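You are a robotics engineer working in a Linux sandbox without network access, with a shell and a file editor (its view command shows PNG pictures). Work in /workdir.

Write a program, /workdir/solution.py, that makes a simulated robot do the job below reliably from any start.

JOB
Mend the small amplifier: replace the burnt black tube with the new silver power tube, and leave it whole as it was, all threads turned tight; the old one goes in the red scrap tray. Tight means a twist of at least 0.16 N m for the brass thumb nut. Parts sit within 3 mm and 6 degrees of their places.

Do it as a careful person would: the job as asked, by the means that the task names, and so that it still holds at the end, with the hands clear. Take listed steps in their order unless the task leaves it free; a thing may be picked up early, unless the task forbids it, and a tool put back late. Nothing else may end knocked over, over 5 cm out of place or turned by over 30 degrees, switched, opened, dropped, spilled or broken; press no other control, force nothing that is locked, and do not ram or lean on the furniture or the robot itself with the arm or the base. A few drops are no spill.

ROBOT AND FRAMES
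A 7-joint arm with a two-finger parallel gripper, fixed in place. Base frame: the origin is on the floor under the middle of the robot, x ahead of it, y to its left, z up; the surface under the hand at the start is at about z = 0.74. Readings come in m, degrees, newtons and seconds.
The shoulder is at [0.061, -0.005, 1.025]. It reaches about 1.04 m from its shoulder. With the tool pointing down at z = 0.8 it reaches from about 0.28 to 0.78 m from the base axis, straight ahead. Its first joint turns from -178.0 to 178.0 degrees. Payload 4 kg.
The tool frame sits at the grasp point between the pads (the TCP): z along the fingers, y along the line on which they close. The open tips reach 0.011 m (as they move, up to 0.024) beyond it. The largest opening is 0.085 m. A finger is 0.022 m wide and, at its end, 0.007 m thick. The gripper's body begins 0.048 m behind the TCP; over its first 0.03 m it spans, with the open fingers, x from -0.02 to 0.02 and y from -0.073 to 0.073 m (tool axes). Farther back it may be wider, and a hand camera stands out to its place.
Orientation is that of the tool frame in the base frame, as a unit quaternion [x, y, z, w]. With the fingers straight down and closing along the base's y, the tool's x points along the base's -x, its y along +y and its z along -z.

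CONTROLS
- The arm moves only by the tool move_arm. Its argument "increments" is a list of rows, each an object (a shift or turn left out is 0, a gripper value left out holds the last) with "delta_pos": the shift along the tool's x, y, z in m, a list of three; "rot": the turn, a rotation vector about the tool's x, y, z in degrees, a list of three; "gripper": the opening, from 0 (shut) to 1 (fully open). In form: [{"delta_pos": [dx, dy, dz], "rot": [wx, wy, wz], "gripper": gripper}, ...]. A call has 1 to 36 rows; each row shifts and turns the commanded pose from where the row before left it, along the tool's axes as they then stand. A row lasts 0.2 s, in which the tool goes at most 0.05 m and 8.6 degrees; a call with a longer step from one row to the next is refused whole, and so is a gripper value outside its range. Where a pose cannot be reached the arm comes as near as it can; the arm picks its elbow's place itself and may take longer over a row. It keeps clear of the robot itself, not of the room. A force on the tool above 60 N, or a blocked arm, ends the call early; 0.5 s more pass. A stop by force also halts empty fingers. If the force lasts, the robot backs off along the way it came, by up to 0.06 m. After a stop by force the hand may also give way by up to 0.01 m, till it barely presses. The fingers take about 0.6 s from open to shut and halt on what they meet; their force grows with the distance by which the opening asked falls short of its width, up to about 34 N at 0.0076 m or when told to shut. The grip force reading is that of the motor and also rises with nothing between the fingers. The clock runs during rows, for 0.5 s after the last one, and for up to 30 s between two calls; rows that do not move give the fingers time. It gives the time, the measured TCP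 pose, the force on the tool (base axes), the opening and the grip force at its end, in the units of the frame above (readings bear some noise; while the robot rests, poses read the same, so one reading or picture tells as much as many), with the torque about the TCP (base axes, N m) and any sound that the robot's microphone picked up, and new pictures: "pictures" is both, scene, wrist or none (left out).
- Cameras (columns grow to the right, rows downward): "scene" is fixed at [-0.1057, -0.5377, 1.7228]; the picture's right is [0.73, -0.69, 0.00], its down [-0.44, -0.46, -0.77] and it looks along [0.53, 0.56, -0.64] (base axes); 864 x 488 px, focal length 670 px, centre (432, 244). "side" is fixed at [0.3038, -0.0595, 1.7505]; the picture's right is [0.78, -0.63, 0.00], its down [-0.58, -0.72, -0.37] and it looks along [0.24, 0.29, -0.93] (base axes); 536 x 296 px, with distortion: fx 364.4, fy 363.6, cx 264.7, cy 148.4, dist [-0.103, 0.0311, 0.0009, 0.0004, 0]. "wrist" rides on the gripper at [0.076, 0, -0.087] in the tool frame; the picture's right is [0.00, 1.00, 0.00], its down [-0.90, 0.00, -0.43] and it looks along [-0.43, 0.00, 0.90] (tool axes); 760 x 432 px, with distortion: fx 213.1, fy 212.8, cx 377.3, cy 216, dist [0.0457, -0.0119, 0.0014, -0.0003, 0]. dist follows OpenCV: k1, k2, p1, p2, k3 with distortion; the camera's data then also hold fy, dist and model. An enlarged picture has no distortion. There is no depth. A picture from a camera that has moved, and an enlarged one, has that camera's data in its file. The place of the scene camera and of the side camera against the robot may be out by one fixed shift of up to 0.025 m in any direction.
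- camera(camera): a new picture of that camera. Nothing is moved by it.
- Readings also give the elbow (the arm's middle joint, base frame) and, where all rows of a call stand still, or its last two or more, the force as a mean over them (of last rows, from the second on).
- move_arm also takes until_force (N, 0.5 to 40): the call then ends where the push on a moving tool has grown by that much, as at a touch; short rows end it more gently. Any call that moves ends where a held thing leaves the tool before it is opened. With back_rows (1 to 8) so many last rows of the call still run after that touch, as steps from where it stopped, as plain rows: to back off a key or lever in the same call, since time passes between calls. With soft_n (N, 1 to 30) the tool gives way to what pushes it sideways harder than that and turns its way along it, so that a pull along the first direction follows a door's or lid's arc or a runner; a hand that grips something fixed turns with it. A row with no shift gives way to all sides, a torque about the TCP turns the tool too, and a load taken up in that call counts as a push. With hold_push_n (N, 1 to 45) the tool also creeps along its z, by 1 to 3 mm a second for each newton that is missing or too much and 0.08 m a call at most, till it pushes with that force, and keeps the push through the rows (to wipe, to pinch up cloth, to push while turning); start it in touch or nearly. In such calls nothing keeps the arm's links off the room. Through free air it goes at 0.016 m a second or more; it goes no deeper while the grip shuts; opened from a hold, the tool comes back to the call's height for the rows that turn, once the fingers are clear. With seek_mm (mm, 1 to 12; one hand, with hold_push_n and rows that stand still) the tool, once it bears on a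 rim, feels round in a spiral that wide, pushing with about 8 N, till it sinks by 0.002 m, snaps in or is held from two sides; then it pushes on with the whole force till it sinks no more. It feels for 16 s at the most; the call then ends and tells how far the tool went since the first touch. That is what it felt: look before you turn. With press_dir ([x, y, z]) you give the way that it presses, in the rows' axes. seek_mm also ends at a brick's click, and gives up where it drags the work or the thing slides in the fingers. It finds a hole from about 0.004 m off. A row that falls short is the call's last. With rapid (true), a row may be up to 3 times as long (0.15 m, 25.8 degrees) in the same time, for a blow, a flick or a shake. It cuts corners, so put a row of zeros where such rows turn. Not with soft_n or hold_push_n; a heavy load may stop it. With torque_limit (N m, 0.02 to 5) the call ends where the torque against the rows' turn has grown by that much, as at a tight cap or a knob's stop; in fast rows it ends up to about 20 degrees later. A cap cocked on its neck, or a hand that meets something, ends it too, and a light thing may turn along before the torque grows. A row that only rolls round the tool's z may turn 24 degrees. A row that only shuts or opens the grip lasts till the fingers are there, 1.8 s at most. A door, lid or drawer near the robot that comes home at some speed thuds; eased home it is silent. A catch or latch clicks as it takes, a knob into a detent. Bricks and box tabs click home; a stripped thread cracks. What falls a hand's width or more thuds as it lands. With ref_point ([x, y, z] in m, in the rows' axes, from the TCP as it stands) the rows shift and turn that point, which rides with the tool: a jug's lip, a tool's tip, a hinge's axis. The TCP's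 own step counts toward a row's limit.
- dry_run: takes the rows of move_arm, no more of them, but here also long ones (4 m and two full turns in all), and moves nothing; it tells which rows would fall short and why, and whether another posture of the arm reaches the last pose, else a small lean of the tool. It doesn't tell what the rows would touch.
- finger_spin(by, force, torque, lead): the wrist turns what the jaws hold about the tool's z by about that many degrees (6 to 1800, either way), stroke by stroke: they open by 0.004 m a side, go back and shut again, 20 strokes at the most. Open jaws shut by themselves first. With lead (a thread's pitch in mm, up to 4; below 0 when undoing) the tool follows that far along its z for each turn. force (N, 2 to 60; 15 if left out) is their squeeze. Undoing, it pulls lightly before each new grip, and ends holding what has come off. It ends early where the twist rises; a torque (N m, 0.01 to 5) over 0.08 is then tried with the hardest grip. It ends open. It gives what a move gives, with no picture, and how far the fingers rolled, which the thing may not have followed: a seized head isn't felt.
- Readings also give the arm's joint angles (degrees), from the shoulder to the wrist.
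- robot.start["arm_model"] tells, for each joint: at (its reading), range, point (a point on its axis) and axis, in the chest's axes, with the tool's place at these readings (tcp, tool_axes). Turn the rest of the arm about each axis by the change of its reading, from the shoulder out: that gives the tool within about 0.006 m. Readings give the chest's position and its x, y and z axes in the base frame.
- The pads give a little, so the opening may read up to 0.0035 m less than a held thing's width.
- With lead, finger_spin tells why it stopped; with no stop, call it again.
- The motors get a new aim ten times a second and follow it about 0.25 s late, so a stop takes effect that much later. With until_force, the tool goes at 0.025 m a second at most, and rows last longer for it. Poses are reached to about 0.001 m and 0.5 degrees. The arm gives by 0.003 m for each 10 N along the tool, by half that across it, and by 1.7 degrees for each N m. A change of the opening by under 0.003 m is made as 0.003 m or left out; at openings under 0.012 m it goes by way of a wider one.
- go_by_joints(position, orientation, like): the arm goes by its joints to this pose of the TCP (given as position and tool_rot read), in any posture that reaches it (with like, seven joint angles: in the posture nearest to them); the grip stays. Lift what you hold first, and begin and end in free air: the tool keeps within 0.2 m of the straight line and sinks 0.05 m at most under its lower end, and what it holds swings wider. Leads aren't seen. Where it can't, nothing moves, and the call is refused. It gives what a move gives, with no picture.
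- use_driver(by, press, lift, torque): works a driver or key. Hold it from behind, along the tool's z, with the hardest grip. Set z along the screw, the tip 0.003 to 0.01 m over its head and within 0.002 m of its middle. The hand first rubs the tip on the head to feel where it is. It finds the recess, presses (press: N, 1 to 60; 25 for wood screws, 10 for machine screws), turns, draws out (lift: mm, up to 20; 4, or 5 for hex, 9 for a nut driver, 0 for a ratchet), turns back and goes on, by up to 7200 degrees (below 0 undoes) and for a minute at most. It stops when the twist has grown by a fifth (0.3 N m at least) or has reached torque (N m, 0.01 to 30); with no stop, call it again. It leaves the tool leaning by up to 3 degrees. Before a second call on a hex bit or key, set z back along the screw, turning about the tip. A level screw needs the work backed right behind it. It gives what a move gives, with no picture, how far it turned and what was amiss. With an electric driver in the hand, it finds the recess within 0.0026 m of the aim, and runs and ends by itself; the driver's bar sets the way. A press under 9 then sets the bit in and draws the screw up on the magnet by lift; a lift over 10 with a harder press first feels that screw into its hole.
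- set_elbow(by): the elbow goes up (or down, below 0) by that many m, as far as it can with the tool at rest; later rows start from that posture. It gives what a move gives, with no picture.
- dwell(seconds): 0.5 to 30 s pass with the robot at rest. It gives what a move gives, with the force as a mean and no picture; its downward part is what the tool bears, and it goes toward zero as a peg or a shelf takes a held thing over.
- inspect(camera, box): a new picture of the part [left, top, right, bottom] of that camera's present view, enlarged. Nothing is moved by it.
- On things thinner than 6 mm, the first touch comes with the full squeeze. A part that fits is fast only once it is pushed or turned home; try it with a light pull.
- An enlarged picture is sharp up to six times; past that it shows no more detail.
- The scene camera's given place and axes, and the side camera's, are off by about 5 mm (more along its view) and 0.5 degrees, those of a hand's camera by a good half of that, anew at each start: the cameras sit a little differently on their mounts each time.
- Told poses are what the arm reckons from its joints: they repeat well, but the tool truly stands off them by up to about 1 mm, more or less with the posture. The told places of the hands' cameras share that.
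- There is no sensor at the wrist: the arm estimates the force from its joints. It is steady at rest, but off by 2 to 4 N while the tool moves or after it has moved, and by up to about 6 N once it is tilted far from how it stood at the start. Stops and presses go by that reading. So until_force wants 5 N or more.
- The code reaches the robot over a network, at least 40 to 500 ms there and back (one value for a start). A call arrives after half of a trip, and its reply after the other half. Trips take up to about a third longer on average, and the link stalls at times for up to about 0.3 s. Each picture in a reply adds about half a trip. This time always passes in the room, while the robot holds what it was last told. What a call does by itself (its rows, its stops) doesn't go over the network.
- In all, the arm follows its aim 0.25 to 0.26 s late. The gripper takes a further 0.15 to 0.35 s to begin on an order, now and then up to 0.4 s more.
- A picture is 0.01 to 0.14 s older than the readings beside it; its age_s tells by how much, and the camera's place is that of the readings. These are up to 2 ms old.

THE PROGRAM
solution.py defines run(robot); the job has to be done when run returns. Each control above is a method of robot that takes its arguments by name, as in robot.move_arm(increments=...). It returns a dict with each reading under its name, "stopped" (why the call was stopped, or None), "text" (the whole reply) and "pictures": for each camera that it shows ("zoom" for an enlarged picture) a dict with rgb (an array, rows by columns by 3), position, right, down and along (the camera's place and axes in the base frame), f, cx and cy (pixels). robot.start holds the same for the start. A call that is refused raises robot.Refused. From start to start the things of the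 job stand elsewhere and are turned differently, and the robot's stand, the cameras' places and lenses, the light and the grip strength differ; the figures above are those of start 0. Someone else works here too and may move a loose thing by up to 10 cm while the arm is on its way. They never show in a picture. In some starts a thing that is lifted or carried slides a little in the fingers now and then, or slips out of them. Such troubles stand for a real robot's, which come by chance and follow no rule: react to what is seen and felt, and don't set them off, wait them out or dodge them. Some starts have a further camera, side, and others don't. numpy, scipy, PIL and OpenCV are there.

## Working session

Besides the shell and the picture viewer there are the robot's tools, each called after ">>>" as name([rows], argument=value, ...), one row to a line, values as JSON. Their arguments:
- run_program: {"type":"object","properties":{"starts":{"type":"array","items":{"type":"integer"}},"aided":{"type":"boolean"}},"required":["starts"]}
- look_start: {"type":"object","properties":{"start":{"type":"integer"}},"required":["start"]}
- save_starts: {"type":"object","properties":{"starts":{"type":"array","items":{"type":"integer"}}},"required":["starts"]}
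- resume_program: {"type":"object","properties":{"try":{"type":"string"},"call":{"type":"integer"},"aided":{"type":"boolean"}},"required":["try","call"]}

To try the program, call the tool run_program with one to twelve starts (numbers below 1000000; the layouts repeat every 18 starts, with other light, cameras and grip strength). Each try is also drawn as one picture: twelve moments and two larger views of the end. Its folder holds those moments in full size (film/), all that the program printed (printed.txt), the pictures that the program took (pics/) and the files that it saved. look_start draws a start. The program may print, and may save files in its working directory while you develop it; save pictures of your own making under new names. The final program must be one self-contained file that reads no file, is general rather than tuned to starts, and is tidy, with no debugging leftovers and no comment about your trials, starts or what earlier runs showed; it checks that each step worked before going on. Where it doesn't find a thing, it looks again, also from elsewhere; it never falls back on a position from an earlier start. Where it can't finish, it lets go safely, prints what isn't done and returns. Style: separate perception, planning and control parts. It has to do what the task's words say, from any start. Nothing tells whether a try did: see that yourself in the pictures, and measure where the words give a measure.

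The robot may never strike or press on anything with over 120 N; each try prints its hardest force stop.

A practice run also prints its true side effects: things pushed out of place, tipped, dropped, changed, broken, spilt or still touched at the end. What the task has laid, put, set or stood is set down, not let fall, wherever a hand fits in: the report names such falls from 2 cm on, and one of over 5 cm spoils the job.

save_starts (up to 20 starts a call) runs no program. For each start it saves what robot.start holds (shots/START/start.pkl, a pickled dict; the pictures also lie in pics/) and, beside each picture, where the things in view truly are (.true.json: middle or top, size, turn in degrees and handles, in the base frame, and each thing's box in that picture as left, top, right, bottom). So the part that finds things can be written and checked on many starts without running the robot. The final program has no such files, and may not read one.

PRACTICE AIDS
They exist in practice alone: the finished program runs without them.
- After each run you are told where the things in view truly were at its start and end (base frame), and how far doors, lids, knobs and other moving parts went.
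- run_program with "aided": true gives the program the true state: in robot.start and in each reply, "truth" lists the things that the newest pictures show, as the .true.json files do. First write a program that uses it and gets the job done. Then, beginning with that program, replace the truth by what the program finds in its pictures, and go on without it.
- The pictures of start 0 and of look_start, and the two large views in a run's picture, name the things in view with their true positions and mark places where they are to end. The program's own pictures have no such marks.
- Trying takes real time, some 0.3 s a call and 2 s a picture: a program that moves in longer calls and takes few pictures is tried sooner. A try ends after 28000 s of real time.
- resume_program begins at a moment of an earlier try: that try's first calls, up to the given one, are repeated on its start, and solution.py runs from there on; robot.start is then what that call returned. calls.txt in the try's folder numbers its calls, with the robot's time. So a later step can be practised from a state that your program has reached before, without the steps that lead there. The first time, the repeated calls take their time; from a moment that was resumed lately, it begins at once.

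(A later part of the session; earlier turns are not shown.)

```bash
cd /workdir; cat src/40_control.py; sed -n 1,330p src/50_job.py
```

```text
# ======================================================================================
# Control
# ======================================================================================

class Arm:
    """Moves the hand through poses. aim is where the hand was last sent, pose where it is."""

    def __init__(self, robot):
        self.robot = robot
        self.read(robot.start)
        self.aim = self.pose

    def read(self, reply):
        self.pose = pose_of(reply['position'], Rotation.from_quat(reply['tool_rot']).as_matrix())
        self.opening, self.joints = reply['gripper_width'], np.array(reply['joint angles'])
        self.stopped = reply['stopped'] or ('out of reach' if 'out of reach' in reply['text'] else None)
        self.heard = str(reply.get('heard', ''))

    def follow(self, poses, pace=0.035, turn=8.0, **options):
        """Go through poses, or set the opening where a number stands among them. False if stopped early."""
        rows, aims = [], [self.aim]
        for target in poses:
            if np.isscalar(target):
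                rows.append({'gripper': float(np.clip(target / FULL_OPENING, 0, 1))})
                aims.append(aims[-1])
                continue
            start, step = aims[-1], step_between(aims[-1], target)
            count = max(1, int(np.ceil(max(np.linalg.norm(step[:3]) / pace, np.linalg.norm(step[3:]) / turn) - 1e-6)))
            for index in range(1, count + 1):
                aims.append(start @ motion(step * index / count))
                row = step_between(*aims[-2:])
                rows.append({'delta_pos': row[:3].tolist(), 'rot': row[3:].tolist()})
        for chunk in np.array_split(np.arange(len(rows)), (len(rows) + 35) // 36):
            self.read(self.robot.move_arm(increments=[rows[index] for index in chunk], **options))
            if self.stopped:
                self.aim = self.pose
                if 'left the tool' in self.stopped:
                    raise Trouble('the load slipped out of the fingers')
                return False
        self.aim = aims[-1]
        return True

    def move(self, poses, **options):
        """Like follow, in free air: a stop is trouble."""
        if not self.follow(poses, **options):
            raise Trouble(f'the arm was stopped: {self.stopped}')

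    def rest(self):
        self.read(self.robot.dwell(seconds=1.0))
        self.aim = self.pose

    def shut(self):
        self.follow([0.0])

    def release(self, opening):
        """Open the fingers; the robot then holds the hand where it stands."""
        self.follow([opening])
        self.aim = self.pose

    def correct(self, target, gain=1.0):
        """Go to a target, taking out a share of the error that friction has left."""
        self.aim = self.aim @ motion(gain * step_between(self.aim, self.pose))
        self.move([target], pace=0.01)

    def home_in(self, target, points, tolerance=0.0005):
        """Sink the last millimetres to a target until points (tool frame) are sideways on their marks."""
        for index, height in enumerate(2 * (0.0045, 0.003, 0.0015, 0.0)):
            self.correct(raised(target, height), 0.4 if index else 0.8)
            miss = np.linalg.norm((carry(self.pose, points) - carry(target, points))[:, :2], axis=1).max()
            if height < 0.002 and miss < tolerance:
                break

    def feel(self, distance, force, pace=0.002):
        """Go straight up by distance (down, if below 0) until the push grows by force. True if it did."""
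        start = self.aim
        if self.follow([raised(start, distance)], pace=pace, until_force=force):
            return False
        self.aim = raised(start, self.pose[2, 3] - start[2, 3])
        return True

    def go_by_joints(self, pose, joints):
        quaternion = Rotation.from_matrix(pose[:3, :3]).as_quat()
        self.read(self.robot.go_by_joints(position=pose[:3, 3].tolist(), orientation=quaternion.tolist(), like=joints.tolist()))
        self.aim = self.pose

    def raise_elbow(self):
        if abs(self.joints[2]) > 35:
            self.read(self.robot.set_elbow(by=0.3))
            self.aim = self.pose

    def seek(self, force):
        """Feel round for a hole below the held thing, which bears on its rim, and push it in."""
        self.read(self.robot.move_arm(increments=[{}] * 3, hold_push_n=force, seek_mm=5, press_dir=(-self.pose[2, :3]).tolist()))
        self.aim = self.pose

    def spin_tight(self, torque):
        """Turn the nut between the fingers until it resists with torque. True if it did."""
        self.read(self.robot.finger_spin(by=720, force=30, torque=torque, lead=PITCH * 1000))
        self.aim = self.pose
        return 'torque asked' in str(self.stopped)


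class Camera:
    """Takes pictures with the hand camera. mount is its pose in the tool frame."""

    def __init__(self, robot, arm):
        self.robot, self.arm = robot, arm
        self.lens = Picture(robot.start['pictures']['wrist'])
        self.mount = self.told_mount = np.linalg.inv(arm.pose) @ self.lens.pose

    def picture(self, data):
        return HandPicture(data, self.arm.pose, self.mount, self.arm.opening)

    def wide(self):
        return self.picture(self.robot.camera(camera='wrist')['pictures']['wrist'])

    def close(self, points, border=0.012):
        """An enlarged picture of some points with a border around them."""
        around = (points[:, None] + border * np.vstack([np.eye(3)[:2], -np.eye(3)[:2]])).reshape(-1, 3)
        pixels = np.clip(self.lens.project(around, self.arm.pose @ self.mount), 0, self.lens.size)
        half = self.lens.size / 2 * np.clip((np.ptp(pixels, axis=0) / self.lens.size).max(), 1 / 6, 1)
        middle = np.clip((pixels.min(axis=0) + pixels.max(axis=0)) / 2, half, self.lens.size - half)
        box = np.rint(np.r_[middle - half, middle + half]).astype(int).tolist()
        return self.picture(self.robot.inspect(camera='wrist', box=box)['pictures']['zoom'])

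    def of(self, shape, pose, border=0.012):
        return self.close(carry(pose, shape.outline(UP)[:, :3]), border)


# ======================================================================================
# The job: looking about
# ======================================================================================

ATTEMPTS = 4
WIDE_BERTH, NARROW_BERTH = 0.014, 0.006     # how far the hand and its load keep off things on their way
# Views are x, y, z, heading and lean of the tool in the amplifier's frame.
OVERVIEWS = [(-0.04, -0.01, 0.31, -180), (-0.08, -0.17, 0.24, -180), (-0.08, 0.15, 0.24, -180), (-0.12, -0.05, 0.27, -90), (-0.12, 0.05, 0.27, -270)]
TOP_VIEWS = [(0, 0, 0.26, -180), (0, 0, 0.2, -180), (0, 0, 0.2, -270), (0, 0, 0.245, -270, -40),
             (0, 0, 0.26, -90), (0, 0, 0.245, -90, -40), (0, 0, 0.2, -90)]


class Survey:
    """Keeps track of the things, and takes the hand camera to where it sees them."""

    def __init__(self, robot):
        self.robot, self.arm = robot, Arm(robot)
        self.camera, self.layout = Camera(robot, self.arm), Layout(Kinematics(robot.start))
        self.first_picture = self.camera.picture(robot.start['pictures']['wrist'])
        self.nuts = {1: Thing('left nut', NUT, 0.0235), -1: Thing('right nut', NUT, 0.0235)}
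        self.tubes = {1: Thing('left tube', TUBE, 0.0295), -1: Thing('right tube', TUBE, 0.0295)}
        self.cage, self.keeper = Thing('cage', CAGE, 0.048), Thing('keeper bar', KEEPER, 0.0335)
        self.new_tube, self.tray, self.stand = Thing('silver tube', TUBE, 0.0295), Thing('scrap tray', TRAY), Thing('stand', STAND)
        self.layout.things = [*self.nuts.values(), *self.tubes.values(), self.cage, self.keeper, self.new_tube, self.tray, self.stand]
        self.mounted = set()            # the things that sit on their studs or in their sockets
        self.held = self.grip = None    # the thing in the fingers, and its pose in the tool frame
        self.burnt_side = None          # 1 for the left, -1 for the right

    def seat(self, thing):
        """The pose of a part in its place on the amplifier."""
        for side in (1, -1):
            if thing is self.nuts[side]:
                return self.layout.at(0, side * STUD_Y, NUT_TOP)
            if thing is self.tubes[side]:
                return self.layout.at(0, side * SOCKET_Y, SOCKET_TOP, -90 * side, -90)
        return self.layout.at(0, 0, CAGE_TOP if thing is self.cage else KEEPER_TOP, -90)

    def enter_parts(self):
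        self.mounted = {*self.nuts.values(), *self.tubes.values(), self.cage, self.keeper}
        for thing in self.mounted:
            thing.pose = self.seat(thing)

    def lose(self, thing, last_pose):
        """Note that a thing is no longer where it was."""
        thing.pose, thing.last_pose = None, last_pose
        self.mounted.discard(thing)

    def bulk(self, opening=None):
        """Points on the hand and its load, in the tool frame."""
        points = [hand_skin(round(width, 3)) for width in (self.arm.opening, opening) if width is not None]
        return np.vstack(points + ([carry(self.grip, self.held.skin)] if self.held else []))

    def travel(self, target, opening=None, berth=WIDE_BERTH):
        """Take the hand and its load over everything to a target."""
        self.arm.raise_elbow()
        self.arm.aim = self.arm.pose
        path = self.layout.path(self.arm.pose, self.arm.joints[6], target, self.bulk(opening), berth)
        self.arm.move(path[:1] + ([] if opening is None else [opening]) + path[1:], pace=0.022 if self.held else 0.035)

    def view_from(self, *view):
        opening = None if self.held else FULL_OPENING
        target = self.layout.within_reach(self.layout.tool_at(*view))
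        self.travel(raised(target, self.layout.lift(target, self.bulk(opening), NARROW_BERTH, self.layout.blocks())), opening)

    def view_over(self, thing):
        x, y, z = self.layout.local(thing.pose)[:3, 3]
        self.view_from(x - 0.03, y, z + 0.09, -180)

    def find_amplifier(self):
        """Look down from near the robot, first where the first pictures suggest, until the nuts show."""
        pictures = self.robot.start['pictures']
        guess = find_board([Picture(data) for name, data in pictures.items() if name != 'wrist'] + [self.first_picture])
        first = np.clip(np.degrees(np.arctan2(guess[1, 3], guess[0, 3])), -50, 50)
        for bearing in (first, first / 3, -45, 0, 35):
            ahead = frame((0, 0, BOARD_LEVEL), bearing)
            lookout = ahead @ tool_pose((0.47, 0, 0.37), -180, 32)
            self.arm.go_by_joints(lookout, self.layout.kinematics.solve(lookout))
            rough, _ = find_around(self.camera.wide(), LID, [ahead @ frame((0.6, 0, 0))], 0.25)
            lid, score = find_near(self.camera.of(LID, rough, 0.04), LID, rough)
            if score > LID.likely:
                away = lid[:3, 0] @ lid[:3, 3] > 0
                self.layout.amplifier = frame((*lid[:2, 3], BOARD_LEVEL), yaw_of(lid) + (0 if away else 180))
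                self.enter_parts()
                return
        raise Trouble('the amplifier was not found')

    def measure_amplifier(self):
        """See the nuts from all sides, which tells both the amplifier's place and the camera's."""
        sightings, miss = [], np.inf
        for view in TOP_VIEWS:
            self.view_from(*view)
            lid = self.layout.at(0, 0, NUT_TOP)
            picture = self.camera.of(LID, lid, 0.004)
            lid, _ = find_near(picture, LID, lid, 0.01, (0.01, 0.01, 0.005, 0, 0, 5))
            for side in (1, -1):
                nut, score = find_near(picture, NUT, lid @ frame((0, side * STUD_Y, 0)), 0.002, AFLOAT)
                if score > LIKELY:
                    sightings.append((picture, (0, side * STUD_Y, NUT_TOP), picture.project(nut[:3, 3])))
            if len(sightings) >= 2:
                rough = raised(lid, BOARD_LEVEL - lid[2, 3])
                self.camera.mount, self.layout.amplifier, miss = calibrate(sightings, self.camera.told_mount, rough)
        if len(sightings) < 8 or miss > 0.001:
            raise Trouble('the nuts were not seen well enough')
        self.enter_parts()

    def past_load(self, picture):
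        """A picture without the held thing and what it hides."""
        if self.held:
            picture.hide(carry(self.arm.pose @ self.grip, self.held.skin))
        return picture

    def fit_lying(self, picture, thing, pose):
        """The pose of a thing that lies near a guess, and its likeness."""
        pose, score = find_near(picture, thing.shape, pose, 0.012)
        if thing.shape is TUBE:
            pose, score = find_near(picture, TUBE, self.layout.settled(thing, pose))
            if looks_burnt(picture, pose) == (thing is self.new_tube):
                return pose, 0.0
        return pose, score

    def pick_out(self, picture, thing):
        """The likeliest pose of a loose thing in an overview, and its likeness."""
        def allowed(pose):
            return self.layout.rests(thing, pose) and self.layout.in_view(picture.pose[:3, 3], thing, pose)

        for twin in self.layout.things:
            if twin is not thing and twin.shape is thing.shape and twin.pose is not None:
                picture.hide(carry(twin.pose, twin.skin))
        grounds = [self.layout.at(x, y, 0) for x in (-0.13, 0.07) for y in (-0.22, -0.01, 0.2)]
        if thing.shape in (NUT, KEEPER, TUBE):
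            grounds.append(self.layout.at(0.03, 0, CHASSIS_TOP))
        if thing.shape is NUT and self.cage.pose is not None:
            grounds.append(self.cage.pose)
        pose, score = find_around(picture, thing.shape, grounds, 0.11, allowed)
        return self.fit_lying(picture, thing, pose) if score > LIKELY and thing.shape is TUBE else (pose, score)

    def search(self, things):
        """Look over the whole board, from further places as long as a thing has not shown clearly."""
        scores = {thing: thing.shape.likely for thing in things}
        for thing in things:
            thing.pose = None
        for view in OVERVIEWS:
            self.view_from(*view)
            board = carry(self.layout.amplifier, corners(*np.transpose([BOARD_X, BOARD_Y, (0, 0)])))
            picture = self.past_load(self.camera.close(board, 0.05))
            for thing in things:
                pose, score = self.pick_out(picture, thing) if scores[thing] < SURE else (None, 0.0)
                if score > scores[thing]:
                    thing.pose, scores[thing] = pose, score
            if min(scores.values()) >= SURE:
                break
        for thing in things:
            if thing.pose is None and thing is not self.stand:
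                raise Trouble(f'the {thing.name} was not found')
            if thing.shape.period == 180 and thing.last_pose is not None and thing.pose[:3, 0] @ thing.last_pose[:3, 0] < 0:
                thing.pose = thing.pose @ frame(yaw=180)

    def locate(self, thing):
        """Find a lost thing. A part may have dropped back onto the studs or into its socket."""
        if thing is self.held or thing.pose is not None:
            return
        if thing in (self.cage, self.keeper, *self.tubes.values()):
            side = next((side for side, tube in self.tubes.items() if tube is thing), 0)
            self.view_from(0, side * 0.105, 0.185, side * 90 - 180)
            seat = self.seat(thing)
            pose, score = find_perched(self.camera.of(thing.shape, seat, 0.025), thing.shape, seat)
            if score > thing.shape.likely:
                thing.pose = pose
                self.mounted.add(thing)
                return
        self.search([thing])

    def confirm(self, thing):
        """Look again at a thing below the hand. True if it is still where it was thought to be."""
        before = thing.pose
        pose, score = self.fit_lying(self.past_load(self.camera.of(thing.shape, before, 0.018)), thing, before)
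        if score > thing.shape.likely:
            thing.pose = pose
            return np.linalg.norm(pose[:3, 3] - before[:3, 3]) < 0.005
        if thing not in self.mounted:
            self.lose(thing, before)
        return thing in self.mounted

    def find_stud(self, side):
        """The tip of a stud, as seen from where the hand is; its reckoned place if it does not show."""
        expected = self.layout.at(0, side * STUD_Y, STUD_TOP)
        pose, score = find_near(self.camera.of(STUD, expected), STUD, expected, 0.003, (0.002, 0.002, 0.0002, 0, 0, 0))
        return pose[:3, 3] if score > FAINT else expected[:3, 3]

    def measure_studs(self, heading):
        """Look at the studs past the held part, and set the amplifier's frame by them."""
        self.view_from(-0.075, 0.055 * np.sin(np.radians(heading)), STUD_TOP + 0.04 + self.held.shape.rest, heading)
        left, right = self.find_stud(1), self.find_stud(-1)
        if abs(np.linalg.norm(left - right) - 2 * STUD_Y) < 0.001:
            middle = np.r_[(left + right)[:2] / 2, self.layout.amplifier[2, 3]]
            self.layout.amplifier = frame(middle, np.degrees(np.arctan2(*(left - right)[1::-1])) - 90)

    def find_burnt_tube(self):
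        for view in TOP_VIEWS[1:]:
            self.view_from(*view)
            picture = self.camera.close(np.vstack([carry(tube.pose, tube.skin) for tube in self.tubes.values()]))
            brightness = {side: dome_brightness(picture, tube.pose) for side, tube in self.tubes.items()}
            side = min(brightness, key=brightness.get)
            if brightness[-side] + 5 > 2 * (brightness[side] + 5):
                self.burnt_side, self.tubes[side].name = side, 'black tube'
                return
        raise Trouble('neither tube looks burnt')

    def tray_is_filled(self):
        self.locate(self.tray)
        self.view_over(self.tray)
        return covered_share(self.camera.of(TRAY, self.tray.pose), self.tray.pose) > 0.12

    def fingers_are_on(self, thing):
        return abs(self.arm.opening - thing.width) < 0.004

    def check_grip(self):
        """Measure how the held thing sits in the fingers, and give its pose."""
        thing, expected = self.held, self.arm.pose @ self.grip
        if not self.fingers_are_on(thing):
            raise Trouble(f'the {thing.name} is not in the fingers')
        pose, score = find_in_fingers(self.camera.of(thing.shape, expected, 0.014), thing.shape, expected)
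        if score > FAINT:
            self.grip = np.linalg.inv(self.arm.pose) @ pose
        return self.arm.pose @ self.grip


# ======================================================================================
# The job: taking, setting down and fitting
# ======================================================================================

HOVER = 0.04            # over a grasp, with the finger tips above the thing
PROBES = [(0, 0), (0, 0), (1, 0), (-1, 0), (0, 1), (0, -1), (1, 1), (-1, -1), (1, -1), (-1, 1), (2, 0), (-2, 0)]


class Handling(Survey):
    """Moves single things."""

    def tool_for(self, pose):
        return pose @ np.linalg.inv(self.grip)

    def hold(self, thing):
        self.held, thing.pose = thing, None
        self.mounted.discard(thing)

    def let_go(self, pose, spare=0.014):
        self.arm.release(self.held.width + spare)
        self.held.pose, self.held = pose, None

    def reach_for(self, thing, grasps, berth):
        """Hover over a thing, following it if it has been moved. Gives the grasp, or None if none has room."""
        for _ in range(ATTEMPTS + 1):
            self.locate(thing)
            grasp, opening = self.layout.grasp(thing, grasps)
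            if grasp is None:
                return None
            self.travel(raised(thing.pose @ grasp, HOVER), opening, berth)
            self.arm.raise_elbow()
            if self.confirm(thing) and self.layout.has_room(thing, grasp, opening):
                return grasp
        raise Trouble(f'the {thing.name} does not stay in one place')

    def close_on(self, thing, grasp, height=HOVER):
        """Come down from a height over a grasp and shut the fingers."""
        target = thing.pose @ grasp
        self.arm.correct(raised(target, height - 0.006))
        self.arm.correct(raised(target, height - 0.008), 0.4)
        if self.arm.feel(0.008 - height, 9, 0.005):
            raise Trouble(f'the fingers met something over the {thing.name}')
        self.arm.correct(target, 0.4)
        error = step_between(target, self.arm.pose) * (1, 0, 1, 0, 1, 0)
        self.arm.shut()
        if not self.fingers_are_on(thing):
            self.arm.release(thing.width + 0.012)
            self.lose(thing, thing.pose)
            raise Trouble(f'the fingers did not close on the {thing.name}')
        self.grip = np.linalg.inv(grasp @ motion(error))
        if not thing.shape.period:
            self.grip = self.grip @ frame(yaw=stance_of(grasp)[0])

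    def draw_up(self, thing, way, force):
        """Lift what the fingers have shut on; leave it where it was if it holds back with more than force."""
        level = self.arm.pose[2, 3]
        if self.arm.feel(way, force, 0.004):
            self.arm.feel(level - self.arm.pose[2, 3], force, 0.004)
            self.arm.release(thing.width + 0.011)
            raise Trouble(f'the {thing.name} did not come up')

    def take_if_room(self, thing, grasps, berth=WIDE_BERTH):
        """Pick up a thing. False if the hand has no room for any of the grasps."""
        grasp = self.reach_for(thing, grasps, berth)
        if grasp is None:
            return False
        self.close_on(thing, grasp)
        self.draw_up(thing, max(0.01, self.layout.lift(thing.pose, thing.skin, 0.004, CHASSIS)), 18)
        self.hold(thing)
        self.check_grip()
        return True

    def take(self, thing, favourites=(), berth=WIDE_BERTH):
        if self.held is thing or self.take_if_room(thing, [*favourites, *GRASPS[thing.shape]], berth):
            return
        self.view_over(thing)
        self.confirm(thing)
        raise Trouble(f'the hand has no room around the {thing.name}')

    def take_by(self, thing, grasps, lay):
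        """Take a thing in one of some grasps; as long as there is no room for them, lay it elsewhere first."""
        for _ in range(ATTEMPTS):
            if self.held is not thing and self.take_if_room(thing, grasps):
                return
            self.take(thing)
            lay()
        raise Trouble(f'the {thing.name} cannot be taken so that it goes in')

    def set_down(self, pose, spare=0.014, height=0.02, berth=WIDE_BERTH):
        """Lower the held thing to a pose, or until it or the finger tips bear there, let go and draw back."""
        self.travel(raised(self.tool_for(pose), height), berth=berth)
        self.check_grip()
        self.arm.correct(raised(self.tool_for(pose), height - 0.003))
        if not self.arm.feel(0.012 - height, 8, 0.005):
            self.arm.feel(-0.013, 5.5)
        if not self.fingers_are_on(self.held) or (self.arm.pose @ self.grip)[2, 3] > pose[2, 3] + 0.015:
            raise Trouble(f'the {self.held.name} did not come to rest in its place')
        self.let_go(pose, spare)
        self.arm.move([raised(self.arm.aim, HOVER)], pace=0.02)

    def lay(self, pose, **options):
        """Set the held thing down and see where it has come to lie."""
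```

```bash
cd /workdir; sed -n 331,700p src/50_job.py
```

```text
        thing = self.held
        self.set_down(pose, **options)
        self.confirm(thing)
        if thing.pose is None:
            raise Trouble(f'the {thing.name} does not lie where it was set down')

    def park(self, wish, yaws=(0, 90, -90, 180), next_grasps=()):
        """Set the held thing down on the board near a wished (x, y), with room for the first of some grasps that allows it."""
        grasp = np.linalg.inv(self.grip)
        for next_grasp in (*next_grasps, grasp):
            pose = self.layout.board_place(self.held, [next_grasp, grasp], wish, yaws)
            if pose is not None:
                return self.lay(pose)
        raise Trouble(f'there is no room on the board for the {self.held.name}')

    def engage(self, pose, entry, marks):
        """Bring the held part's holes (marks) over the studs and a little way onto them.

        pose is where the part will sit, entry how far above that it first meets a stud.
        """
        for along, across in PROBES:
            self.check_grip()
            sideways = self.arm.pose[:3, 1]
            target = raised(shifted(pose, 0.0011 * (across * sideways + along * np.cross(sideways, UP))), entry + 0.0015)
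            self.arm.home_in(self.tool_for(target), carry(self.grip, marks))
            stopped = self.arm.feel(-0.0055, 6, 0.001)
            sunk = (carry(target, marks) - carry(self.check_grip(), marks))[:, 2].min()
            if sunk > (0.0042 if stopped else 0.0032):
                return
            self.arm.move([raised(self.arm.aim, 0.009)], pace=0.004)
        raise Trouble(f'the {self.held.name} did not go into its place')

    def is_fast(self):
        """Whether the thing in the fingers withstands a light pull. If it does not, it has been lifted."""
        gripping = self.arm.aim
        fast = self.arm.feel(0.008, 7, 0.001)
        if fast:
            self.arm.move([gripping])
        return fast


# ======================================================================================
# The job: its steps
# ======================================================================================

STROKE = 220.0                      # one turn of the wrist on a nut
ADVANCE = PITCH * STROKE / 360      # and the nut's way in it
TIGHT = 0.27                        # N m asked for, with room for the wrist's rough reading
PUSH_HOME = 26                      # N on a tube


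class Job(Handling):

    # ---- the nuts ----

    def rise(self, nut):
        return nut.pose[2, 3] - self.seat(nut)[2, 3]

    def over_stud(self, stud, height, roll):
        """The tool around a stud, its finger tips by height over their lowest; roll counts from the wrist's middle."""
        position = np.r_[stud[:2], self.layout.amplifier[2, 3] + NUT_TOP + NUT_GRASP_HEIGHT + height]
        return tool_pose(position, self.layout.kinematics.bearing(position) - 180 + roll)

    def come_to_nut(self, nut, roll):
        target = self.over_stud(nut.pose[:3, 3], 0.0, roll)
        self.travel(raised(target, 0.025), nut.width + 0.012)
        self.arm.correct(raised(target, 0.018))
        if self.arm.feel(-0.018, 9, 0.005):
            raise Trouble(f'the fingers met something over the {nut.name}')
        self.arm.correct(target)

    def wind(self, nut, height, roll):
        """Open around a nut and roll the wrist back."""
        kinematics, target = self.layout.kinematics, self.over_stud(nut.pose[:3, 3], height, roll)
        self.arm.release(nut.width + 0.01)
        turn = kinematics.heading(target, roll) - kinematics.heading(self.arm.pose, self.arm.joints[6])
        self.arm.move([self.arm.aim @ frame(yaw=-turn * share) for share in np.linspace(0, 1, int(abs(turn) / 23) + 2)[1:]], turn=23.5)
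        self.arm.correct(target, 0.7)

    def stroke(self, nut, way):
        """Wind the wrist back, grip and turn the nut: way is 1 to undo it, -1 to do it up."""
        self.wind(nut, ADVANCE * (0.5 - way / 2), -way * STROKE / 2)
        turn = [self.over_stud(nut.pose[:3, 3], ADVANCE * (0.5 + way * share), way * STROKE * share) for share in np.linspace(-0.4, 0.5, 10)]
        self.arm.shut()
        if not self.fingers_are_on(nut):
            self.arm.release(nut.width + 0.01)
            self.lose(nut, nut.pose)
            raise Trouble(f'the {nut.name} is not on its stud')
        self.arm.move(turn, turn=23.5)
        nut.pose = raised(nut.pose, way * ADVANCE)

    def comes_off(self, nut):
        """Pull lightly at a nut after a stroke, and keep it in hand if it is free."""
        depth = self.arm.pose[2, 3] - nut.pose[2, 3]
        if self.is_fast():
            return False
        self.grip = np.linalg.inv(tool_pose((0, 0, depth), 0))
        self.hold(nut)
        return True

    def unscrew(self, nut):
        self.come_to_nut(nut, -STROKE / 2)
        while self.rise(nut) < STUD_TOP - CAGE_TOP:
            self.stroke(nut, 1)
            if self.rise(nut) > THREAD and self.comes_off(nut):
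                return
        raise Trouble(f'the {nut.name} does not come off')

    def on_cage(self, side):
        """Where a nut lies while it is off."""
        return self.cage.pose @ frame((-side * 0.028, 0, NUT.rest))

    def remove_nut(self, side):
        nut = self.nuts[side]
        if nut in self.mounted:
            self.unscrew(nut)
        self.take(nut)
        self.lay(self.on_cage(side), height=0.016, berth=NARROW_BERTH)

    def start_nut(self, side):
        """Set a nut on its stud and turn it until it has taken the thread."""
        nut, entry = self.nuts[side], STUD_TOP - CAGE_TOP
        hand = self.over_stud(self.seat(nut)[:3, 3], HOVER, STROKE / 2)
        self.travel(hand, None if self.held else nut.width + 0.016)
        pose = frame(np.r_[self.find_stud(side)[:2], self.seat(nut)[2, 3]], stance_of(hand)[0])
        self.take(nut, berth=NARROW_BERTH)
        self.travel(raised(self.tool_for(pose), entry + 0.008), berth=NARROW_BERTH)
        self.engage(pose, entry, np.array([(0, 0, -NUT.rest)]))
        self.arm.feel(-0.005, 5, 0.001)
        around = np.linalg.inv(pose) @ self.arm.aim
        self.arm.move([pose @ frame((0, 0, -ADVANCE * share), -STROKE * share) @ around for share in np.linspace(0, 1, 30)[1:]])
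        if self.check_grip()[2, 3] > pose[2, 3] + THREAD + 0.002:
            raise Trouble(f'the {nut.name} did not go over its stud')
        self.let_go(raised(pose, THREAD - ADVANCE), 0.01)
        self.mounted.add(nut)
        for _ in range(2):
            self.stroke(nut, -1)
        if self.comes_off(nut):
            raise Trouble(f'the {nut.name} did not take the thread')

    def fasten_nut(self, side):
        nut = self.nuts[side]
        if nut in self.mounted:
            self.come_to_nut(nut, STROKE / 2)
        else:
            self.start_nut(side)
        while self.rise(nut) > ADVANCE:
            self.stroke(nut, -1)
        for _ in range(ATTEMPTS):
            self.wind(nut, ADVANCE, 90)
            if self.arm.spin_tight(TIGHT):
                break
        else:
            raise Trouble(f'the {nut.name} does not get tight')
        self.arm.move([nut.width + 0.016, raised(self.arm.aim, 0.03)])
        pose, score = find_near(self.camera.of(NUT, nut.pose), NUT, raised(nut.pose, -self.rise(nut)), 0.004, AFLOAT)
        if score > NUT.likely and pose[2, 3] > self.seat(nut)[2, 3] + 0.0035:
            nut.pose = pose
            self.unscrew(nut)
            raise Trouble(f'the {nut.name} bound before it was down')

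    # ---- the cage and the keeper bar ----

    def take_cage(self):
        self.take(self.cage)
        for nut in self.nuts.values():
            nut.pose = None

    def enter_nuts(self):
        for side, nut in self.nuts.items():
            nut.pose = self.on_cage(side)

    def remove_cage(self):
        self.take_cage()
        self.park((-0.13, 0.17), (-90, 0, 180, 90))
        self.enter_nuts()

    def lay_keeper(self):
        side = -self.burnt_side
        ledge = self.layout.ledge_place(self.keeper, self.grip, side)
        if ledge is None:
            self.park((0.0, side * 0.23), next_grasps=KEEPER_GRASPS[2:])
        else:
            self.lay(ledge)

    def remove_keeper(self):
        self.take(self.keeper, [on_keeper(-self.burnt_side)])
        self.lay_keeper()

    def refit(self, thing, plate):
        """Put the held part back over the studs; plate is the thickness of its top."""
        self.measure_studs(stance_of(self.layout.local(self.tool_for(self.seat(thing))))[0])
        pose = self.seat(thing)
        proud = STUD_TOP - self.layout.local(pose)[2, 3]
        clear, entry = proud + thing.shape.rest + 0.008, proud + plate
        self.travel(raised(self.tool_for(pose), clear + 0.008))
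        self.check_grip()
        self.arm.correct(raised(self.tool_for(pose), clear))
        if self.arm.feel(entry + 0.007 - clear, 8, 0.005):
            raise Trouble(f'the {thing.name} met something on its way down')
        self.engage(pose, entry, np.array([(x, 0, 0) for x in (-STUD_Y, STUD_Y)]))
        self.arm.feel(-entry - 0.002, 9, 0.002)
        if np.abs(carry(self.check_grip(), thing.skin) - carry(pose, thing.skin))[:, 2].max() > 0.003:
            raise Trouble(f'the {thing.name} did not come down to its seat')
        self.let_go(pose)
        self.mounted.add(thing)

    def refit_keeper(self):
        self.take_by(self.keeper, KEEPER_GRASPS, self.lay_keeper)
        self.refit(self.keeper, KEEPER.rest)

    def refit_cage(self):
        self.take_cage()
        self.refit(self.cage, 0.002)
        self.enter_nuts()

    # ---- the tubes ----

    def pull_tube(self, tube):
        tube.pose = self.layout.socket_place(tube, np.linalg.inv(SOCKET_GRASP), self.burnt_side)
        self.travel(raised(tube.pose @ SOCKET_GRASP, 0.075), tube.width + SOCKET_SPARE)
        self.arm.raise_elbow()
        self.close_on(tube, SOCKET_GRASP, 0.075)
        self.draw_up(tube, SPIGOT + 0.012, 35)
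        if 'pop' not in self.arm.heard and self.is_fast():
            self.arm.release(tube.width + SOCKET_SPARE)
            raise Trouble(f'the {tube.name} did not leave its socket')
        self.hold(tube)

    def scrap_tube(self):
        tube = self.tubes[self.burnt_side]
        if tube not in (self.held, *self.mounted) and self.tray_is_filled():
            return
        self.locate(tube)
        if tube in self.mounted:
            self.pull_tube(tube)
        self.take(tube)
        for _ in range(ATTEMPTS):
            self.locate(self.tray)
            self.travel(raised(self.tool_for(self.layout.tray_place(tube, self.grip, self.tray)), 0.075))
            if self.confirm(self.tray):
                break
        else:
            raise Trouble('the scrap tray does not stay in one place')
        self.check_grip()
        self.set_down(self.layout.tray_place(tube, self.grip, self.tray), TRAY_SPARE, 0.035)
        if not self.tray_is_filled():
            tube.pose = None
            raise Trouble(f'the {tube.name} is not in the scrap tray')

    def lay_new_tube(self):
        self.park((-0.09, -0.12), (180, -135, 135, -150, 150, -120, 120, -90, 90, -45, 45, 0), [SOCKET_GRASP, GRASPS[TUBE][0]])

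    def secure_new_tube(self):
        """Move the silver tube if it lies so near the edge that the work could shake it off."""
        tube = self.new_tube
        self.locate(tube)
        if self.held is tube or self.layout.may_roll_off(tube.pose) and self.take_if_room(tube, [SOCKET_GRASP, *GRASPS[TUBE]]):
            self.lay_new_tube()

    def push_home(self, tube, pose):
        """Sink the held tube into the socket below it, feeling for the hole if need be, until it snaps in."""
        def on_rim():
            return (self.arm.pose @ self.grip)[2, 3] > pose[2, 3] + 0.6 * SPIGOT

        self.arm.feel(-SPIGOT - 0.013, 6)
        if on_rim():
            self.arm.seek(PUSH_HOME)
        if on_rim():
            raise Trouble(f'the {tube.name} did not find its socket')
        if 'snap' not in self.arm.heard:
            self.arm.feel(-0.025, PUSH_HOME, 0.001)
        if 'snap' not in self.arm.heard:
            self.arm.move([self.arm.pose])
            if not self.is_fast():
                raise Trouble(f'the {tube.name} did not go home')

    def fit_tube(self):
        tube, side = self.new_tube, self.burnt_side
        self.tubes[side] = tube
        self.locate(tube)
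        if tube in self.mounted:
            self.pull_tube(tube)
        else:
            self.take_by(tube, [SOCKET_GRASP], self.lay_new_tube)
        self.travel(raised(self.tool_for(self.layout.socket_place(tube, self.grip, side)), 0.11))
        self.arm.raise_elbow()
        self.check_grip()
        pose = self.layout.socket_place(tube, self.grip, side)
        self.arm.correct(raised(self.tool_for(pose), 0.11))
        if self.arm.feel(SPIGOT + 0.017 - 0.11, 8, 0.005):
            raise Trouble(f'the {tube.name} met something over its socket')
        self.arm.home_in(raised(self.tool_for(pose), SPIGOT + 0.01), carry(self.grip, np.array([(-SPIGOT, 0, 0)])))
        self.push_home(tube, pose)
        self.let_go(pose, SOCKET_SPARE)
        self.mounted.add(tube)

    # ---- the whole ----

    def withdraw(self):
        self.view_from(-0.1, 0, 0.3, -180)

    def steps(self):
        return [('find the amplifier', self.find_amplifier),
                ('measure the amplifier', self.measure_amplifier),
                ('find the tray and the silver tube', lambda: self.search([self.tray, self.stand, self.new_tube])),
                ('keep the silver tube from rolling off', self.secure_new_tube),
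                ('take off the left nut', lambda: self.remove_nut(1)),
                ('take off the right nut', lambda: self.remove_nut(-1)),
                ('take off the cage', self.remove_cage),
                ('tell the burnt tube', self.find_burnt_tube),
                ('take off the keeper bar', self.remove_keeper),
                ('put the black tube in the scrap tray', self.scrap_tube),
                ('fit the silver tube', self.fit_tube),
                ('put back the keeper bar', self.refit_keeper),
                ('put back the cage', self.refit_cage),
                ('tighten the right nut', lambda: self.fasten_nut(-1)),
                ('tighten the left nut', lambda: self.fasten_nut(1)),
                ('withdraw', self.withdraw)]

    def recover(self):
        """Let things come to rest, and note one that has left the fingers."""
        self.arm.rest()
        if self.held and not self.fingers_are_on(self.held):
            self.lose(self.held, self.arm.pose @ self.grip)
            self.held = None

    def attempt(self, title, step):
        for _ in range(ATTEMPTS + 2):
            try:
                step()
                return True
            except (Trouble, self.robot.Refused) as trouble:
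                print(f'{title}: {trouble}')
                self.recover()
        return False

    def stand_back(self):
        """Lay down what is held, on the board or else on whatever is below, and take the hand away."""
        if self.held and not self.attempt('lay down what is held', lambda: self.held and self.park((-0.11, 0.0))):
            self.arm.feel(-0.3, 6, 0.005)
            self.let_go(self.arm.pose @ self.grip)
        if self.layout.amplifier is not None:
            self.attempt('withdraw', self.withdraw)

    def run(self):
        steps = self.steps()
        for index, (title, step) in enumerate(steps):
            if not self.attempt(title, step):
                self.stand_back()
                print('Not done: ' + '; '.join(title for title, _ in steps[index:]))
                return
        print('The amplifier is mended.')


def run(robot):
    Job(robot).run()
```

```bash
cd /workdir; cat src/90_dev.py; echo ------; cat exp/drop.py; echo ------; cat tmp/dv.py; echo -----; cat tmp/ed.py; cat tmp/l.sh; echo ----; cat tmp/map.py
```

```text
# ---------------- development only ----------------
import pickle, time, base64, zlib, traceback
np.set_printoptions(precision=1, suppress=True, linewidth=250)
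DEV = dict(stop_after=99, state=None, truth=True)
#CONFIG
LOG = dict(events=[], calls=0, pics=0, job=None, truth=[], clock=0)
SHAPES = {s.name: s for s in (NUT, CAGE, KEEPER, TRAY, STAND, TUBE, STUD, LID)}

def _loc(p):
    L = LOG['job'].layout
    q = L.local(p) if L.amplifier is not None else p
    return q
def _fmt(p):
    q = _loc(p); return f"{q[:3, 3] * 1000} yaw {yaw_of(q):.1f} el {np.degrees(np.arcsin(np.clip(q[2, 0], -1, 1))):.1f}"

def _watch(truth):
    j = LOG['job']; seen = LOG.setdefault('seen', {}); tool = j.arm.pose
    for t in truth:
        if 'centre' not in t: continue
        c = np.array(t['centre']); inhand = spot(np.linalg.inv(tool), *c)
        if j.held and TN[j.held.shape.name] in t['name'] and np.linalg.norm(inhand) < 0.07 and ('cage' in t['name']) == (j.held.shape is CAGE) and ('keeper' in t['name']) == (j.held.shape is KEEPER):
            last = LOG.get('inhand')
            if last and last[0] is j.held and 0.0025 < np.linalg.norm(inhand - last[1]) < 0.03 and LOG['calls'] - last[2] < 12:
                print('    !!SLIDE', t['name'], (inhand - last[1]) * 1000, 'now', inhand * 1000, 'tilt', t.get('tilt'), 'yaw', t['yaw']); LOG.setdefault('notes', []).append(f"slide {j.held.name}@{LOG['calls']}")
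            LOG['inhand'] = (j.held, inhand, LOG['calls']); seen.pop(t['name'], None)
        else:
            old = seen.setdefault(t['name'], [])
            if old and 'nut' not in t['name'] and not ('silver' in t['name'] and abs(c[2] - 0.84) < 0.002) and len(old) >= (2 if 'silver' in t['name'] and LOG['step'] > 7 else 1) and min(np.linalg.norm(c - o) for o in old) > 0.015:
                print('    !!MOVED', t['name'], _loc(frame(c))[:3, 3] * 1000, 'was', [_loc(frame(o))[:3, 3] * 1000 for o in old]); LOG.setdefault('notes', []).append(f"moved {t['name'][-10:]}@{LOG['calls']}")
            old[:] = [o for o in old if np.linalg.norm(c - o) > 0.015] + [c]
    if not j.held: LOG['inhand'] = None

class Spy:
    def __init__(s, r): s.r = r; s.start = r.start; s.Refused = r.Refused
    def __getattr__(s, name):
        def call(**kw):
            LOG['calls'] += 1
            rep = getattr(s.r, name)(**kw)
            LOG['clock'] = rep.get('clock', LOG['clock'])
            if 'truth' in rep and name in ('inspect', 'camera'): LOG['truth'] = rep['truth']; _watch(rep['truth'])
            if name in ('inspect', 'camera'):
                for d in rep['pictures'].values(): d['n'] = LOG['calls']
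            else:
                p = pose_of(rep['position'], Rotation.from_quat(rep['tool_rot']).as_matrix()); q = _loc(p); h, l = stance_of(q)
                o = {k: v for k, v in kw.items() if k in ('until_force', 'torque', 'by')}
                print(f"  [{LOG['calls']}] {name[:9]} {len(kw.get('increments', []))} {o or ''} t={rep['clock']:.0f} p={q[:3, 3] * 1000} h={h:.1f} l={l:.1f} w={rep['gripper_width'] * 1000:.1f} F={np.array(rep['force'])} Tz={rep['wrist_torque'][2]} j={np.array(rep['joint angles']).astype(int)}",
                      ('STOP ' + str(rep['stopped'])[:110]) if rep['stopped'] else '', ('HEARD ' + str(rep['heard'])) if rep.get('heard') else '')
                for l in rep['text'].split('\n'):
                    if name != 'set_elbow' and ('short' in l or 'reach' in l or 'left' in l or 'slip' in l): print('      TEXT', l[:300])
                if rep.get('heard'): LOG.setdefault('notes', []).append(f"{str(rep['heard'])[:20]}@{LOG['calls']}")
                if name == 'finger_spin': print('      ', rep['text'].split('\n')[0][:300], [l[:200] for l in rep['text'].split('\n') if 'roll' in l])
            return rep
        return call

_pinit = HandPicture.__init__
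def _init(self, data, tool, mount, opening):
    _pinit(self, data, tool, mount, opening); self.n = data.get('n', 0); self.mount = mount; self.opening = opening
HandPicture.__init__ = _init
TN = {'nut': 'nut', 'cage': 'cage', 'keeper bar': 'keeper', 'tube': 'tube', 'scrap tray': 'scrap tray', 'cage with its nuts': 'cage'}
def _truth(shape, pose):
    c = spot(pose, *np.mean(shape.bounds, axis=0)) if shape.bounds else spot(pose, 0, 0, 0.096 - NUT_TOP)
    T = [t for t in LOG['truth'] if shape.name in TN and TN[shape.name] in t['name'] and 'centre' in t and not (shape.name == 'tube' and 'cage' in t['name'])]
    if not T: return ''
    t = min(T, key=lambda t: np.linalg.norm(t['centre'] - c))
    return f" TRUE d={_loc(frame(c))[:3, 3] * 1000 - _loc(frame(t['centre']))[:3, 3] * 1000} yaw {t['yaw']} tilt {t.get('tilt')}"
def _wrap(name):
    f = globals()[name]
    def g(picture, shape, *a, **k):
        t0 = time.process_time(); pose, score = f(picture, shape, *a, **k)
        extra = f" moved {step_between(a[0], pose) * [1e3, 1e3, 1e3, 1, 1, 1]}" if name != 'find_around' else ''
        print(f"    <{picture.n}> {name} {shape.name} s={score:.2f} " + ('' if pose is None else _fmt(pose) + extra + _truth(shape, pose)) + f" cpu {time.process_time() - t0:.1f}")
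        LOG['events'].append(dict(f=name, n=picture.n, shape=shape.name, args=[x for x in a if not callable(x)], pose=pose, score=score, mount=picture.mount, opening=picture.opening,
                                  truth=LOG['truth'], amp=LOG['job'].layout.amplifier, tool=LOG['job'].arm.pose, step=LOG.get('step')))
        return pose, score
    globals()[name] = g
for _n in ('find_near', 'find_around', 'find_in_fingers', 'find_perched'): _wrap(_n)
_cal = calibrate
def calibrate(s, m0, a):
    m, A, miss = _cal(s, m0, a); print('    calib', len(s), step_between(m0, m) * [1e3, 1e3, 1e3, 10, 10, 10], A[:3, 3] * 1000, round(yaw_of(A), 2), 'miss', round(miss * 1000, 2)); return m, A, miss
_gb = dome_brightness
def dome_brightness(p, t):
    b = _gb(p, t); print('    brightness', b); return b

_cs = covered_share
def covered_share(p, t):
    b = _cs(p, t); print(f'    <{p.n}> covered', round(b, 2)); return b

def _state(j):
    T = j.layout.things
    return dict(mount=j.camera.mount, amp=j.layout.amplifier, things=[(t.name, t.pose) for t in T], last=[t.last_pose for t in T], mounted=[T.index(t) for t in j.mounted], aim=j.arm.aim,
                plain={k: v for k, v in vars(j).items() if k in ('burnt_side', 'grip')}, held=T.index(j.held) if j.held else None)
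def _restore(j, s):
    T = j.layout.things; j.camera.mount, j.layout.amplifier = s['mount'], s['amp']; vars(j).update(s['plain']); j.arm.aim = s['aim']
    for t, (n, p) in zip(T, s['things']): t.name, t.pose = n, p
    for t, p in zip(T, s['last']): t.last_pose = p
    if s['index'] > 10: j.tubes[j.burnt_side] = j.new_tube
    j.mounted = {T[i] for i in s['mounted']}; j.held = None if s['held'] is None else T[s['held']]

def run(robot):
    spy = Spy(robot); first = 0; st = DEV['state'] and pickle.loads(zlib.decompress(base64.b64decode(DEV['state'])))
    if st:
        spy.start = dict(st['start']); spy.start.update(robot.dwell(seconds=0.5)); spy.start['pictures'] = {'wrist': robot.camera(camera='wrist')['pictures']['wrist']}
        LOG['calls'] = st['calls'] + 2; first = st['index']
    job = LOG['job'] = Job(spy); states = []; summary = []
    if st: _restore(job, st)
    keep = {k: spy.start[k] for k in ('arm_model', 'chest position', 'chest axes')}
    try:
        for index, (title, step) in list(enumerate(job.steps()))[first:]:
            if index > DEV['stop_after']: break
            print(f"== {index} {title} (after call {LOG['calls']})"); LOG['step'] = index
            states.append(dict(_state(job), index=index, calls=LOG['calls'], start=keep))
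            def counted(step=step):
                try: step()
                except Trouble as t: summary.append(f"{index}:{str(t)[:70]}"); raise
            if not job.attempt(title, counted): summary.append('GAVE UP'); break
        else: summary.append('FINISHED')
        states.append(dict(_state(job), index=index, calls=LOG['calls'], start=keep))
    except Exception:
        traceback.print_exc(file=__import__('sys').stdout); summary.append('CRASH')
    finally:
        pickle.dump(dict(events=LOG['events'], states=states), open('log.pkl', 'wb'))
    print('\n' * 40 + ' ' * 3000); print('SUMMARY', summary, LOG.get('notes', ''), 't', LOG['clock'], 'calls', LOG['calls'], 'burnt', job.burnt_side)
------

# ---- drop harness ----
_H = dict(armed=None, done=set(), rng=None)
_shut = Arm.shut
def _shut2(self):
    _shut(self)
    if _H['rng'] is None: _H['rng'] = np.random.default_rng(int(abs(self.robot.start['pictures']['wrist']['rgb'].astype(int).sum())) + DEV.get('seed', 0))
    step = LOG['step']
    if step in DEV['drops'] and step not in _H['done'] and _H['armed'] is None:
        lo, hi = DEV.get('way', (0.02, 0.1))
        _H['armed'] = (self.pose[:3, 3].copy(), _H['rng'].uniform(lo, hi), step)
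Arm.shut = _shut2
_release = Arm.release
def _release2(self, o):
    _H['armed'] = None; _release(self, o)
Arm.release = _release2
_follow = Arm.follow
def _follow2(self, poses, pace=0.035, turn=8.0, **options):
    if _H['armed'] and not any(np.isscalar(p) for p in poses):
        origin, way, step = _H['armed']; last = self.aim
        for i, p in enumerate(poses):
            for share in np.linspace(0, 1, 30):
                q = last @ motion(step_between(last, p) * share)
                if np.linalg.norm(q[:3, 3] - origin) > way:
                    _H['armed'] = None; _H['done'].add(step)
                    _follow(self, [*poses[:i], q], pace, turn, **options)
                    _follow(self, [self.opening + 0.008]); self.robot.dwell(seconds=0.6); _follow(self, [self.opening + 0.0]); 
                    _follow(self, [raised(self.aim, 0.03)]); _follow(self, [0.0]); self.aim = self.pose
                    LOG.setdefault('notes', []).append(f'DROP{step}:{way * 1000:.0f}mm@{LOG["calls"]}'); print('   !!DROP', step, way)
                    raise Trouble('dropped')
            last = p
    return _follow(self, poses, pace, turn, **options)
Arm.follow = _follow2
------
import json,glob,sys,time,pickle
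import numpy as np, cv2
np.set_printoptions(precision=2,suppress=True,linewidth=220)
for f in sorted(glob.glob('/workdir/src/[0-7]*.py')): exec(compile(open(f).read(),f,'exec'))
def data(path):
    c=json.load(open(path[:-4]+'.json')); c['rgb']=cv2.imread(path)[:,:,::-1].copy(); return c
def draw(pic,items,label='',crop=None,mask=True):
    im=pic.image.astype(np.uint8)[:,:,::-1].copy()
    im=(255*(im/255.)**0.7).astype(np.uint8)
    if mask:
        cs,_=cv2.findContours(pic.clear,cv2.RETR_LIST,cv2.CHAIN_APPROX_NONE); cv2.drawContours(im,cs,-1,(255,0,0),1)
    K=2; im=cv2.resize(im,None,fx=K,fy=K,interpolation=cv2.INTER_CUBIC); allp=[]
    for k,(sh,pose) in enumerate(items):
        px,_=pic.trace(pic.outline(sh,pose),pose); allp.append(px)
        for p in px: cv2.circle(im,tuple(int(v) for v in np.rint((p+.5)*K-.5)),2,[(0,255,0),(255,0,255),(0,255,255)][k%3],-1)
    if crop:
        p=np.vstack(allp)*K; c=(p.min(0)+p.max(0))/2; r=np.ptp(p,axis=0).max()*.5*crop+10
        M=np.array([[240/r,0,240-c[0]*240/r],[0,240/r,240-c[1]*240/r]]); im=cv2.warpAffine(im,M,(480,480),flags=cv2.INTER_AREA)
    for i,l in enumerate(label.split('\n')): cv2.putText(im,l,(4,16+18*i),0,0.55,(0,0,0),3); cv2.putText(im,l,(4,16+18*i),0,0.55,(0,255,255),1)
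    return im
def sheet(ims,cols,w,out='/workdir/tmp/a.png'):
    ims=[cv2.resize(i,(w,int(i.shape[0]*w/i.shape[1])),interpolation=cv2.INTER_AREA) for i in ims]
    H=max(i.shape[0] for i in ims); ims=[np.pad(i,((0,H-i.shape[0]),(0,0),(0,0))) for i in ims]
    while len(ims)%cols: ims.append(np.zeros_like(ims[0]))
    cv2.imwrite(out,np.vstack([np.hstack(ims[j:j+cols]) for j in range(0,len(ims),cols)]))
SH={s.name:s for s in (NUT,CAGE,KEEPER,TRAY,STAND,TUBE,STUD,LID)}
def runlog(run):
    d=f'/workdir/runs/{run}'; L=pickle.load(open(glob.glob(d+'/**/log.pkl',recursive=True)[0],'rb'))
    pics=sorted(f for f in glob.glob(d+'/pics/*.png') if not f.split('/')[-1].startswith('000'))
    ns=[int(l.split()[0]) for l in open(d+'/calls.txt') if l.split() and l.split()[0].isdigit() and l.split()[-1] in('inspect','camera')]
    L['pic']=dict(zip(ns[-len(pics):],pics)); return L
CAMERA=np.array([[0.0,-0.902,-0.432,0.076],[1.0,0,0,0],[0,-0.432,0.902,-0.087],[0,0,0,1.0]]); CAMERA[:3,:3]=Rotation.from_matrix(CAMERA[:3,:3]).as_matrix()
def evpic(L,e):
    d=data(L['pic'][e['n']])
    if np.linalg.norm(e['mount'][:3,3])<0.03: return HandPicture(d,Picture(d).pose@np.linalg.inv(CAMERA),CAMERA@e['mount'],e['opening'])
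    return HandPicture(d,e['tool'],e['mount'],e['opening'])
def evdraw(L,e,crop=1.6,extra=()):
    return draw(evpic(L,e),[(SH[e['shape']],e['pose'])]+list(extra),f"{e['n']} {e['shape']} {e['score']:.2f}",crop)
-----
def sub(f,a,b,n=1):
    f='/workdir/src/'+f; s=open(f).read(); assert s.count(a)>=1,(f,a); assert n==0 or s.count(a)==1,('many',f,a); open(f,'w').write(s.replace(a,b))
#!/bin/bash
/workdir/tmp/lg.sh "$@" | sed -E 's/ Tz=[-0-9.]+ j=\[[^]]*\]?//; s/ t=[0-9]+//'
----
# map.py run:step ... -> top maps
exec(open('/workdir/tmp/dv.py').read())
def job_from(run,index):
    L=runlog(run); st=[s for s in L['states'] if s['index']==index][0]
    lay=Layout(Kinematics(st['start'])); lay.amplifier=st['amp']
    shapes=[NUT,NUT,TUBE,TUBE,CAGE,KEEPER,TUBE,TRAY,STAND]; widths=[.0235,.0235,.0295,.0295,.048,.0335,.0295,None,None]
    for (n,p),s,w in zip(st['things'],shapes,widths):
        t=Thing(n,s,w); t.pose=p; lay.things.append(t)
    return lay,st,L
def topmap(lay,label='',extra=()):
    im=np.full((420,720,3),255,np.uint8)
    def px(p): return np.rint(np.c_[360-p[:,1]*1000, 190-p[:,0]*1000]).astype(np.int32)
    cv2.polylines(im,[px(np.array(oblong(BOARD_X,BOARD_Y)))],True,(255,0,0))
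    for m,a,h,r,top in lay.blocks():
        if top>0.11 and m[0]>0.2: continue
        if r: cv2.circle(im,tuple(px(m[None])[0].tolist()),int(r*1000),(0,0,0))
        else: cv2.polylines(im,[px(m+(np.array(oblong((-1,1),(-1,1)))*h)@a.T)],True,(0,0,0))
    for t in lay.things:
        if t.pose is not None and t.shape is TUBE:
            cv2.circle(im,tuple(px(lay.local(t.pose)[None,:3,3])[0].tolist()),4,(0,0,255),-1)
    for pts,col in extra:
        for p in px(pts): cv2.circle(im,tuple(p.tolist()),1,col,-1)
    b=np.linalg.inv(lay.amplifier)[:2,3]; cv2.putText(im,label+f' robot {np.rint(b*1000)}',(5,15),0,0.5,(0,0,0))
    return im
if __name__=='__main__' and len(sys.argv)>1:
    ims=[]
    for a in sys.argv[1:]:
        run,i=a.split(':'); lay,st,L=job_from(run,int(i)); ims.append(topmap(lay,a))
    sheet(ims,3,520)
```

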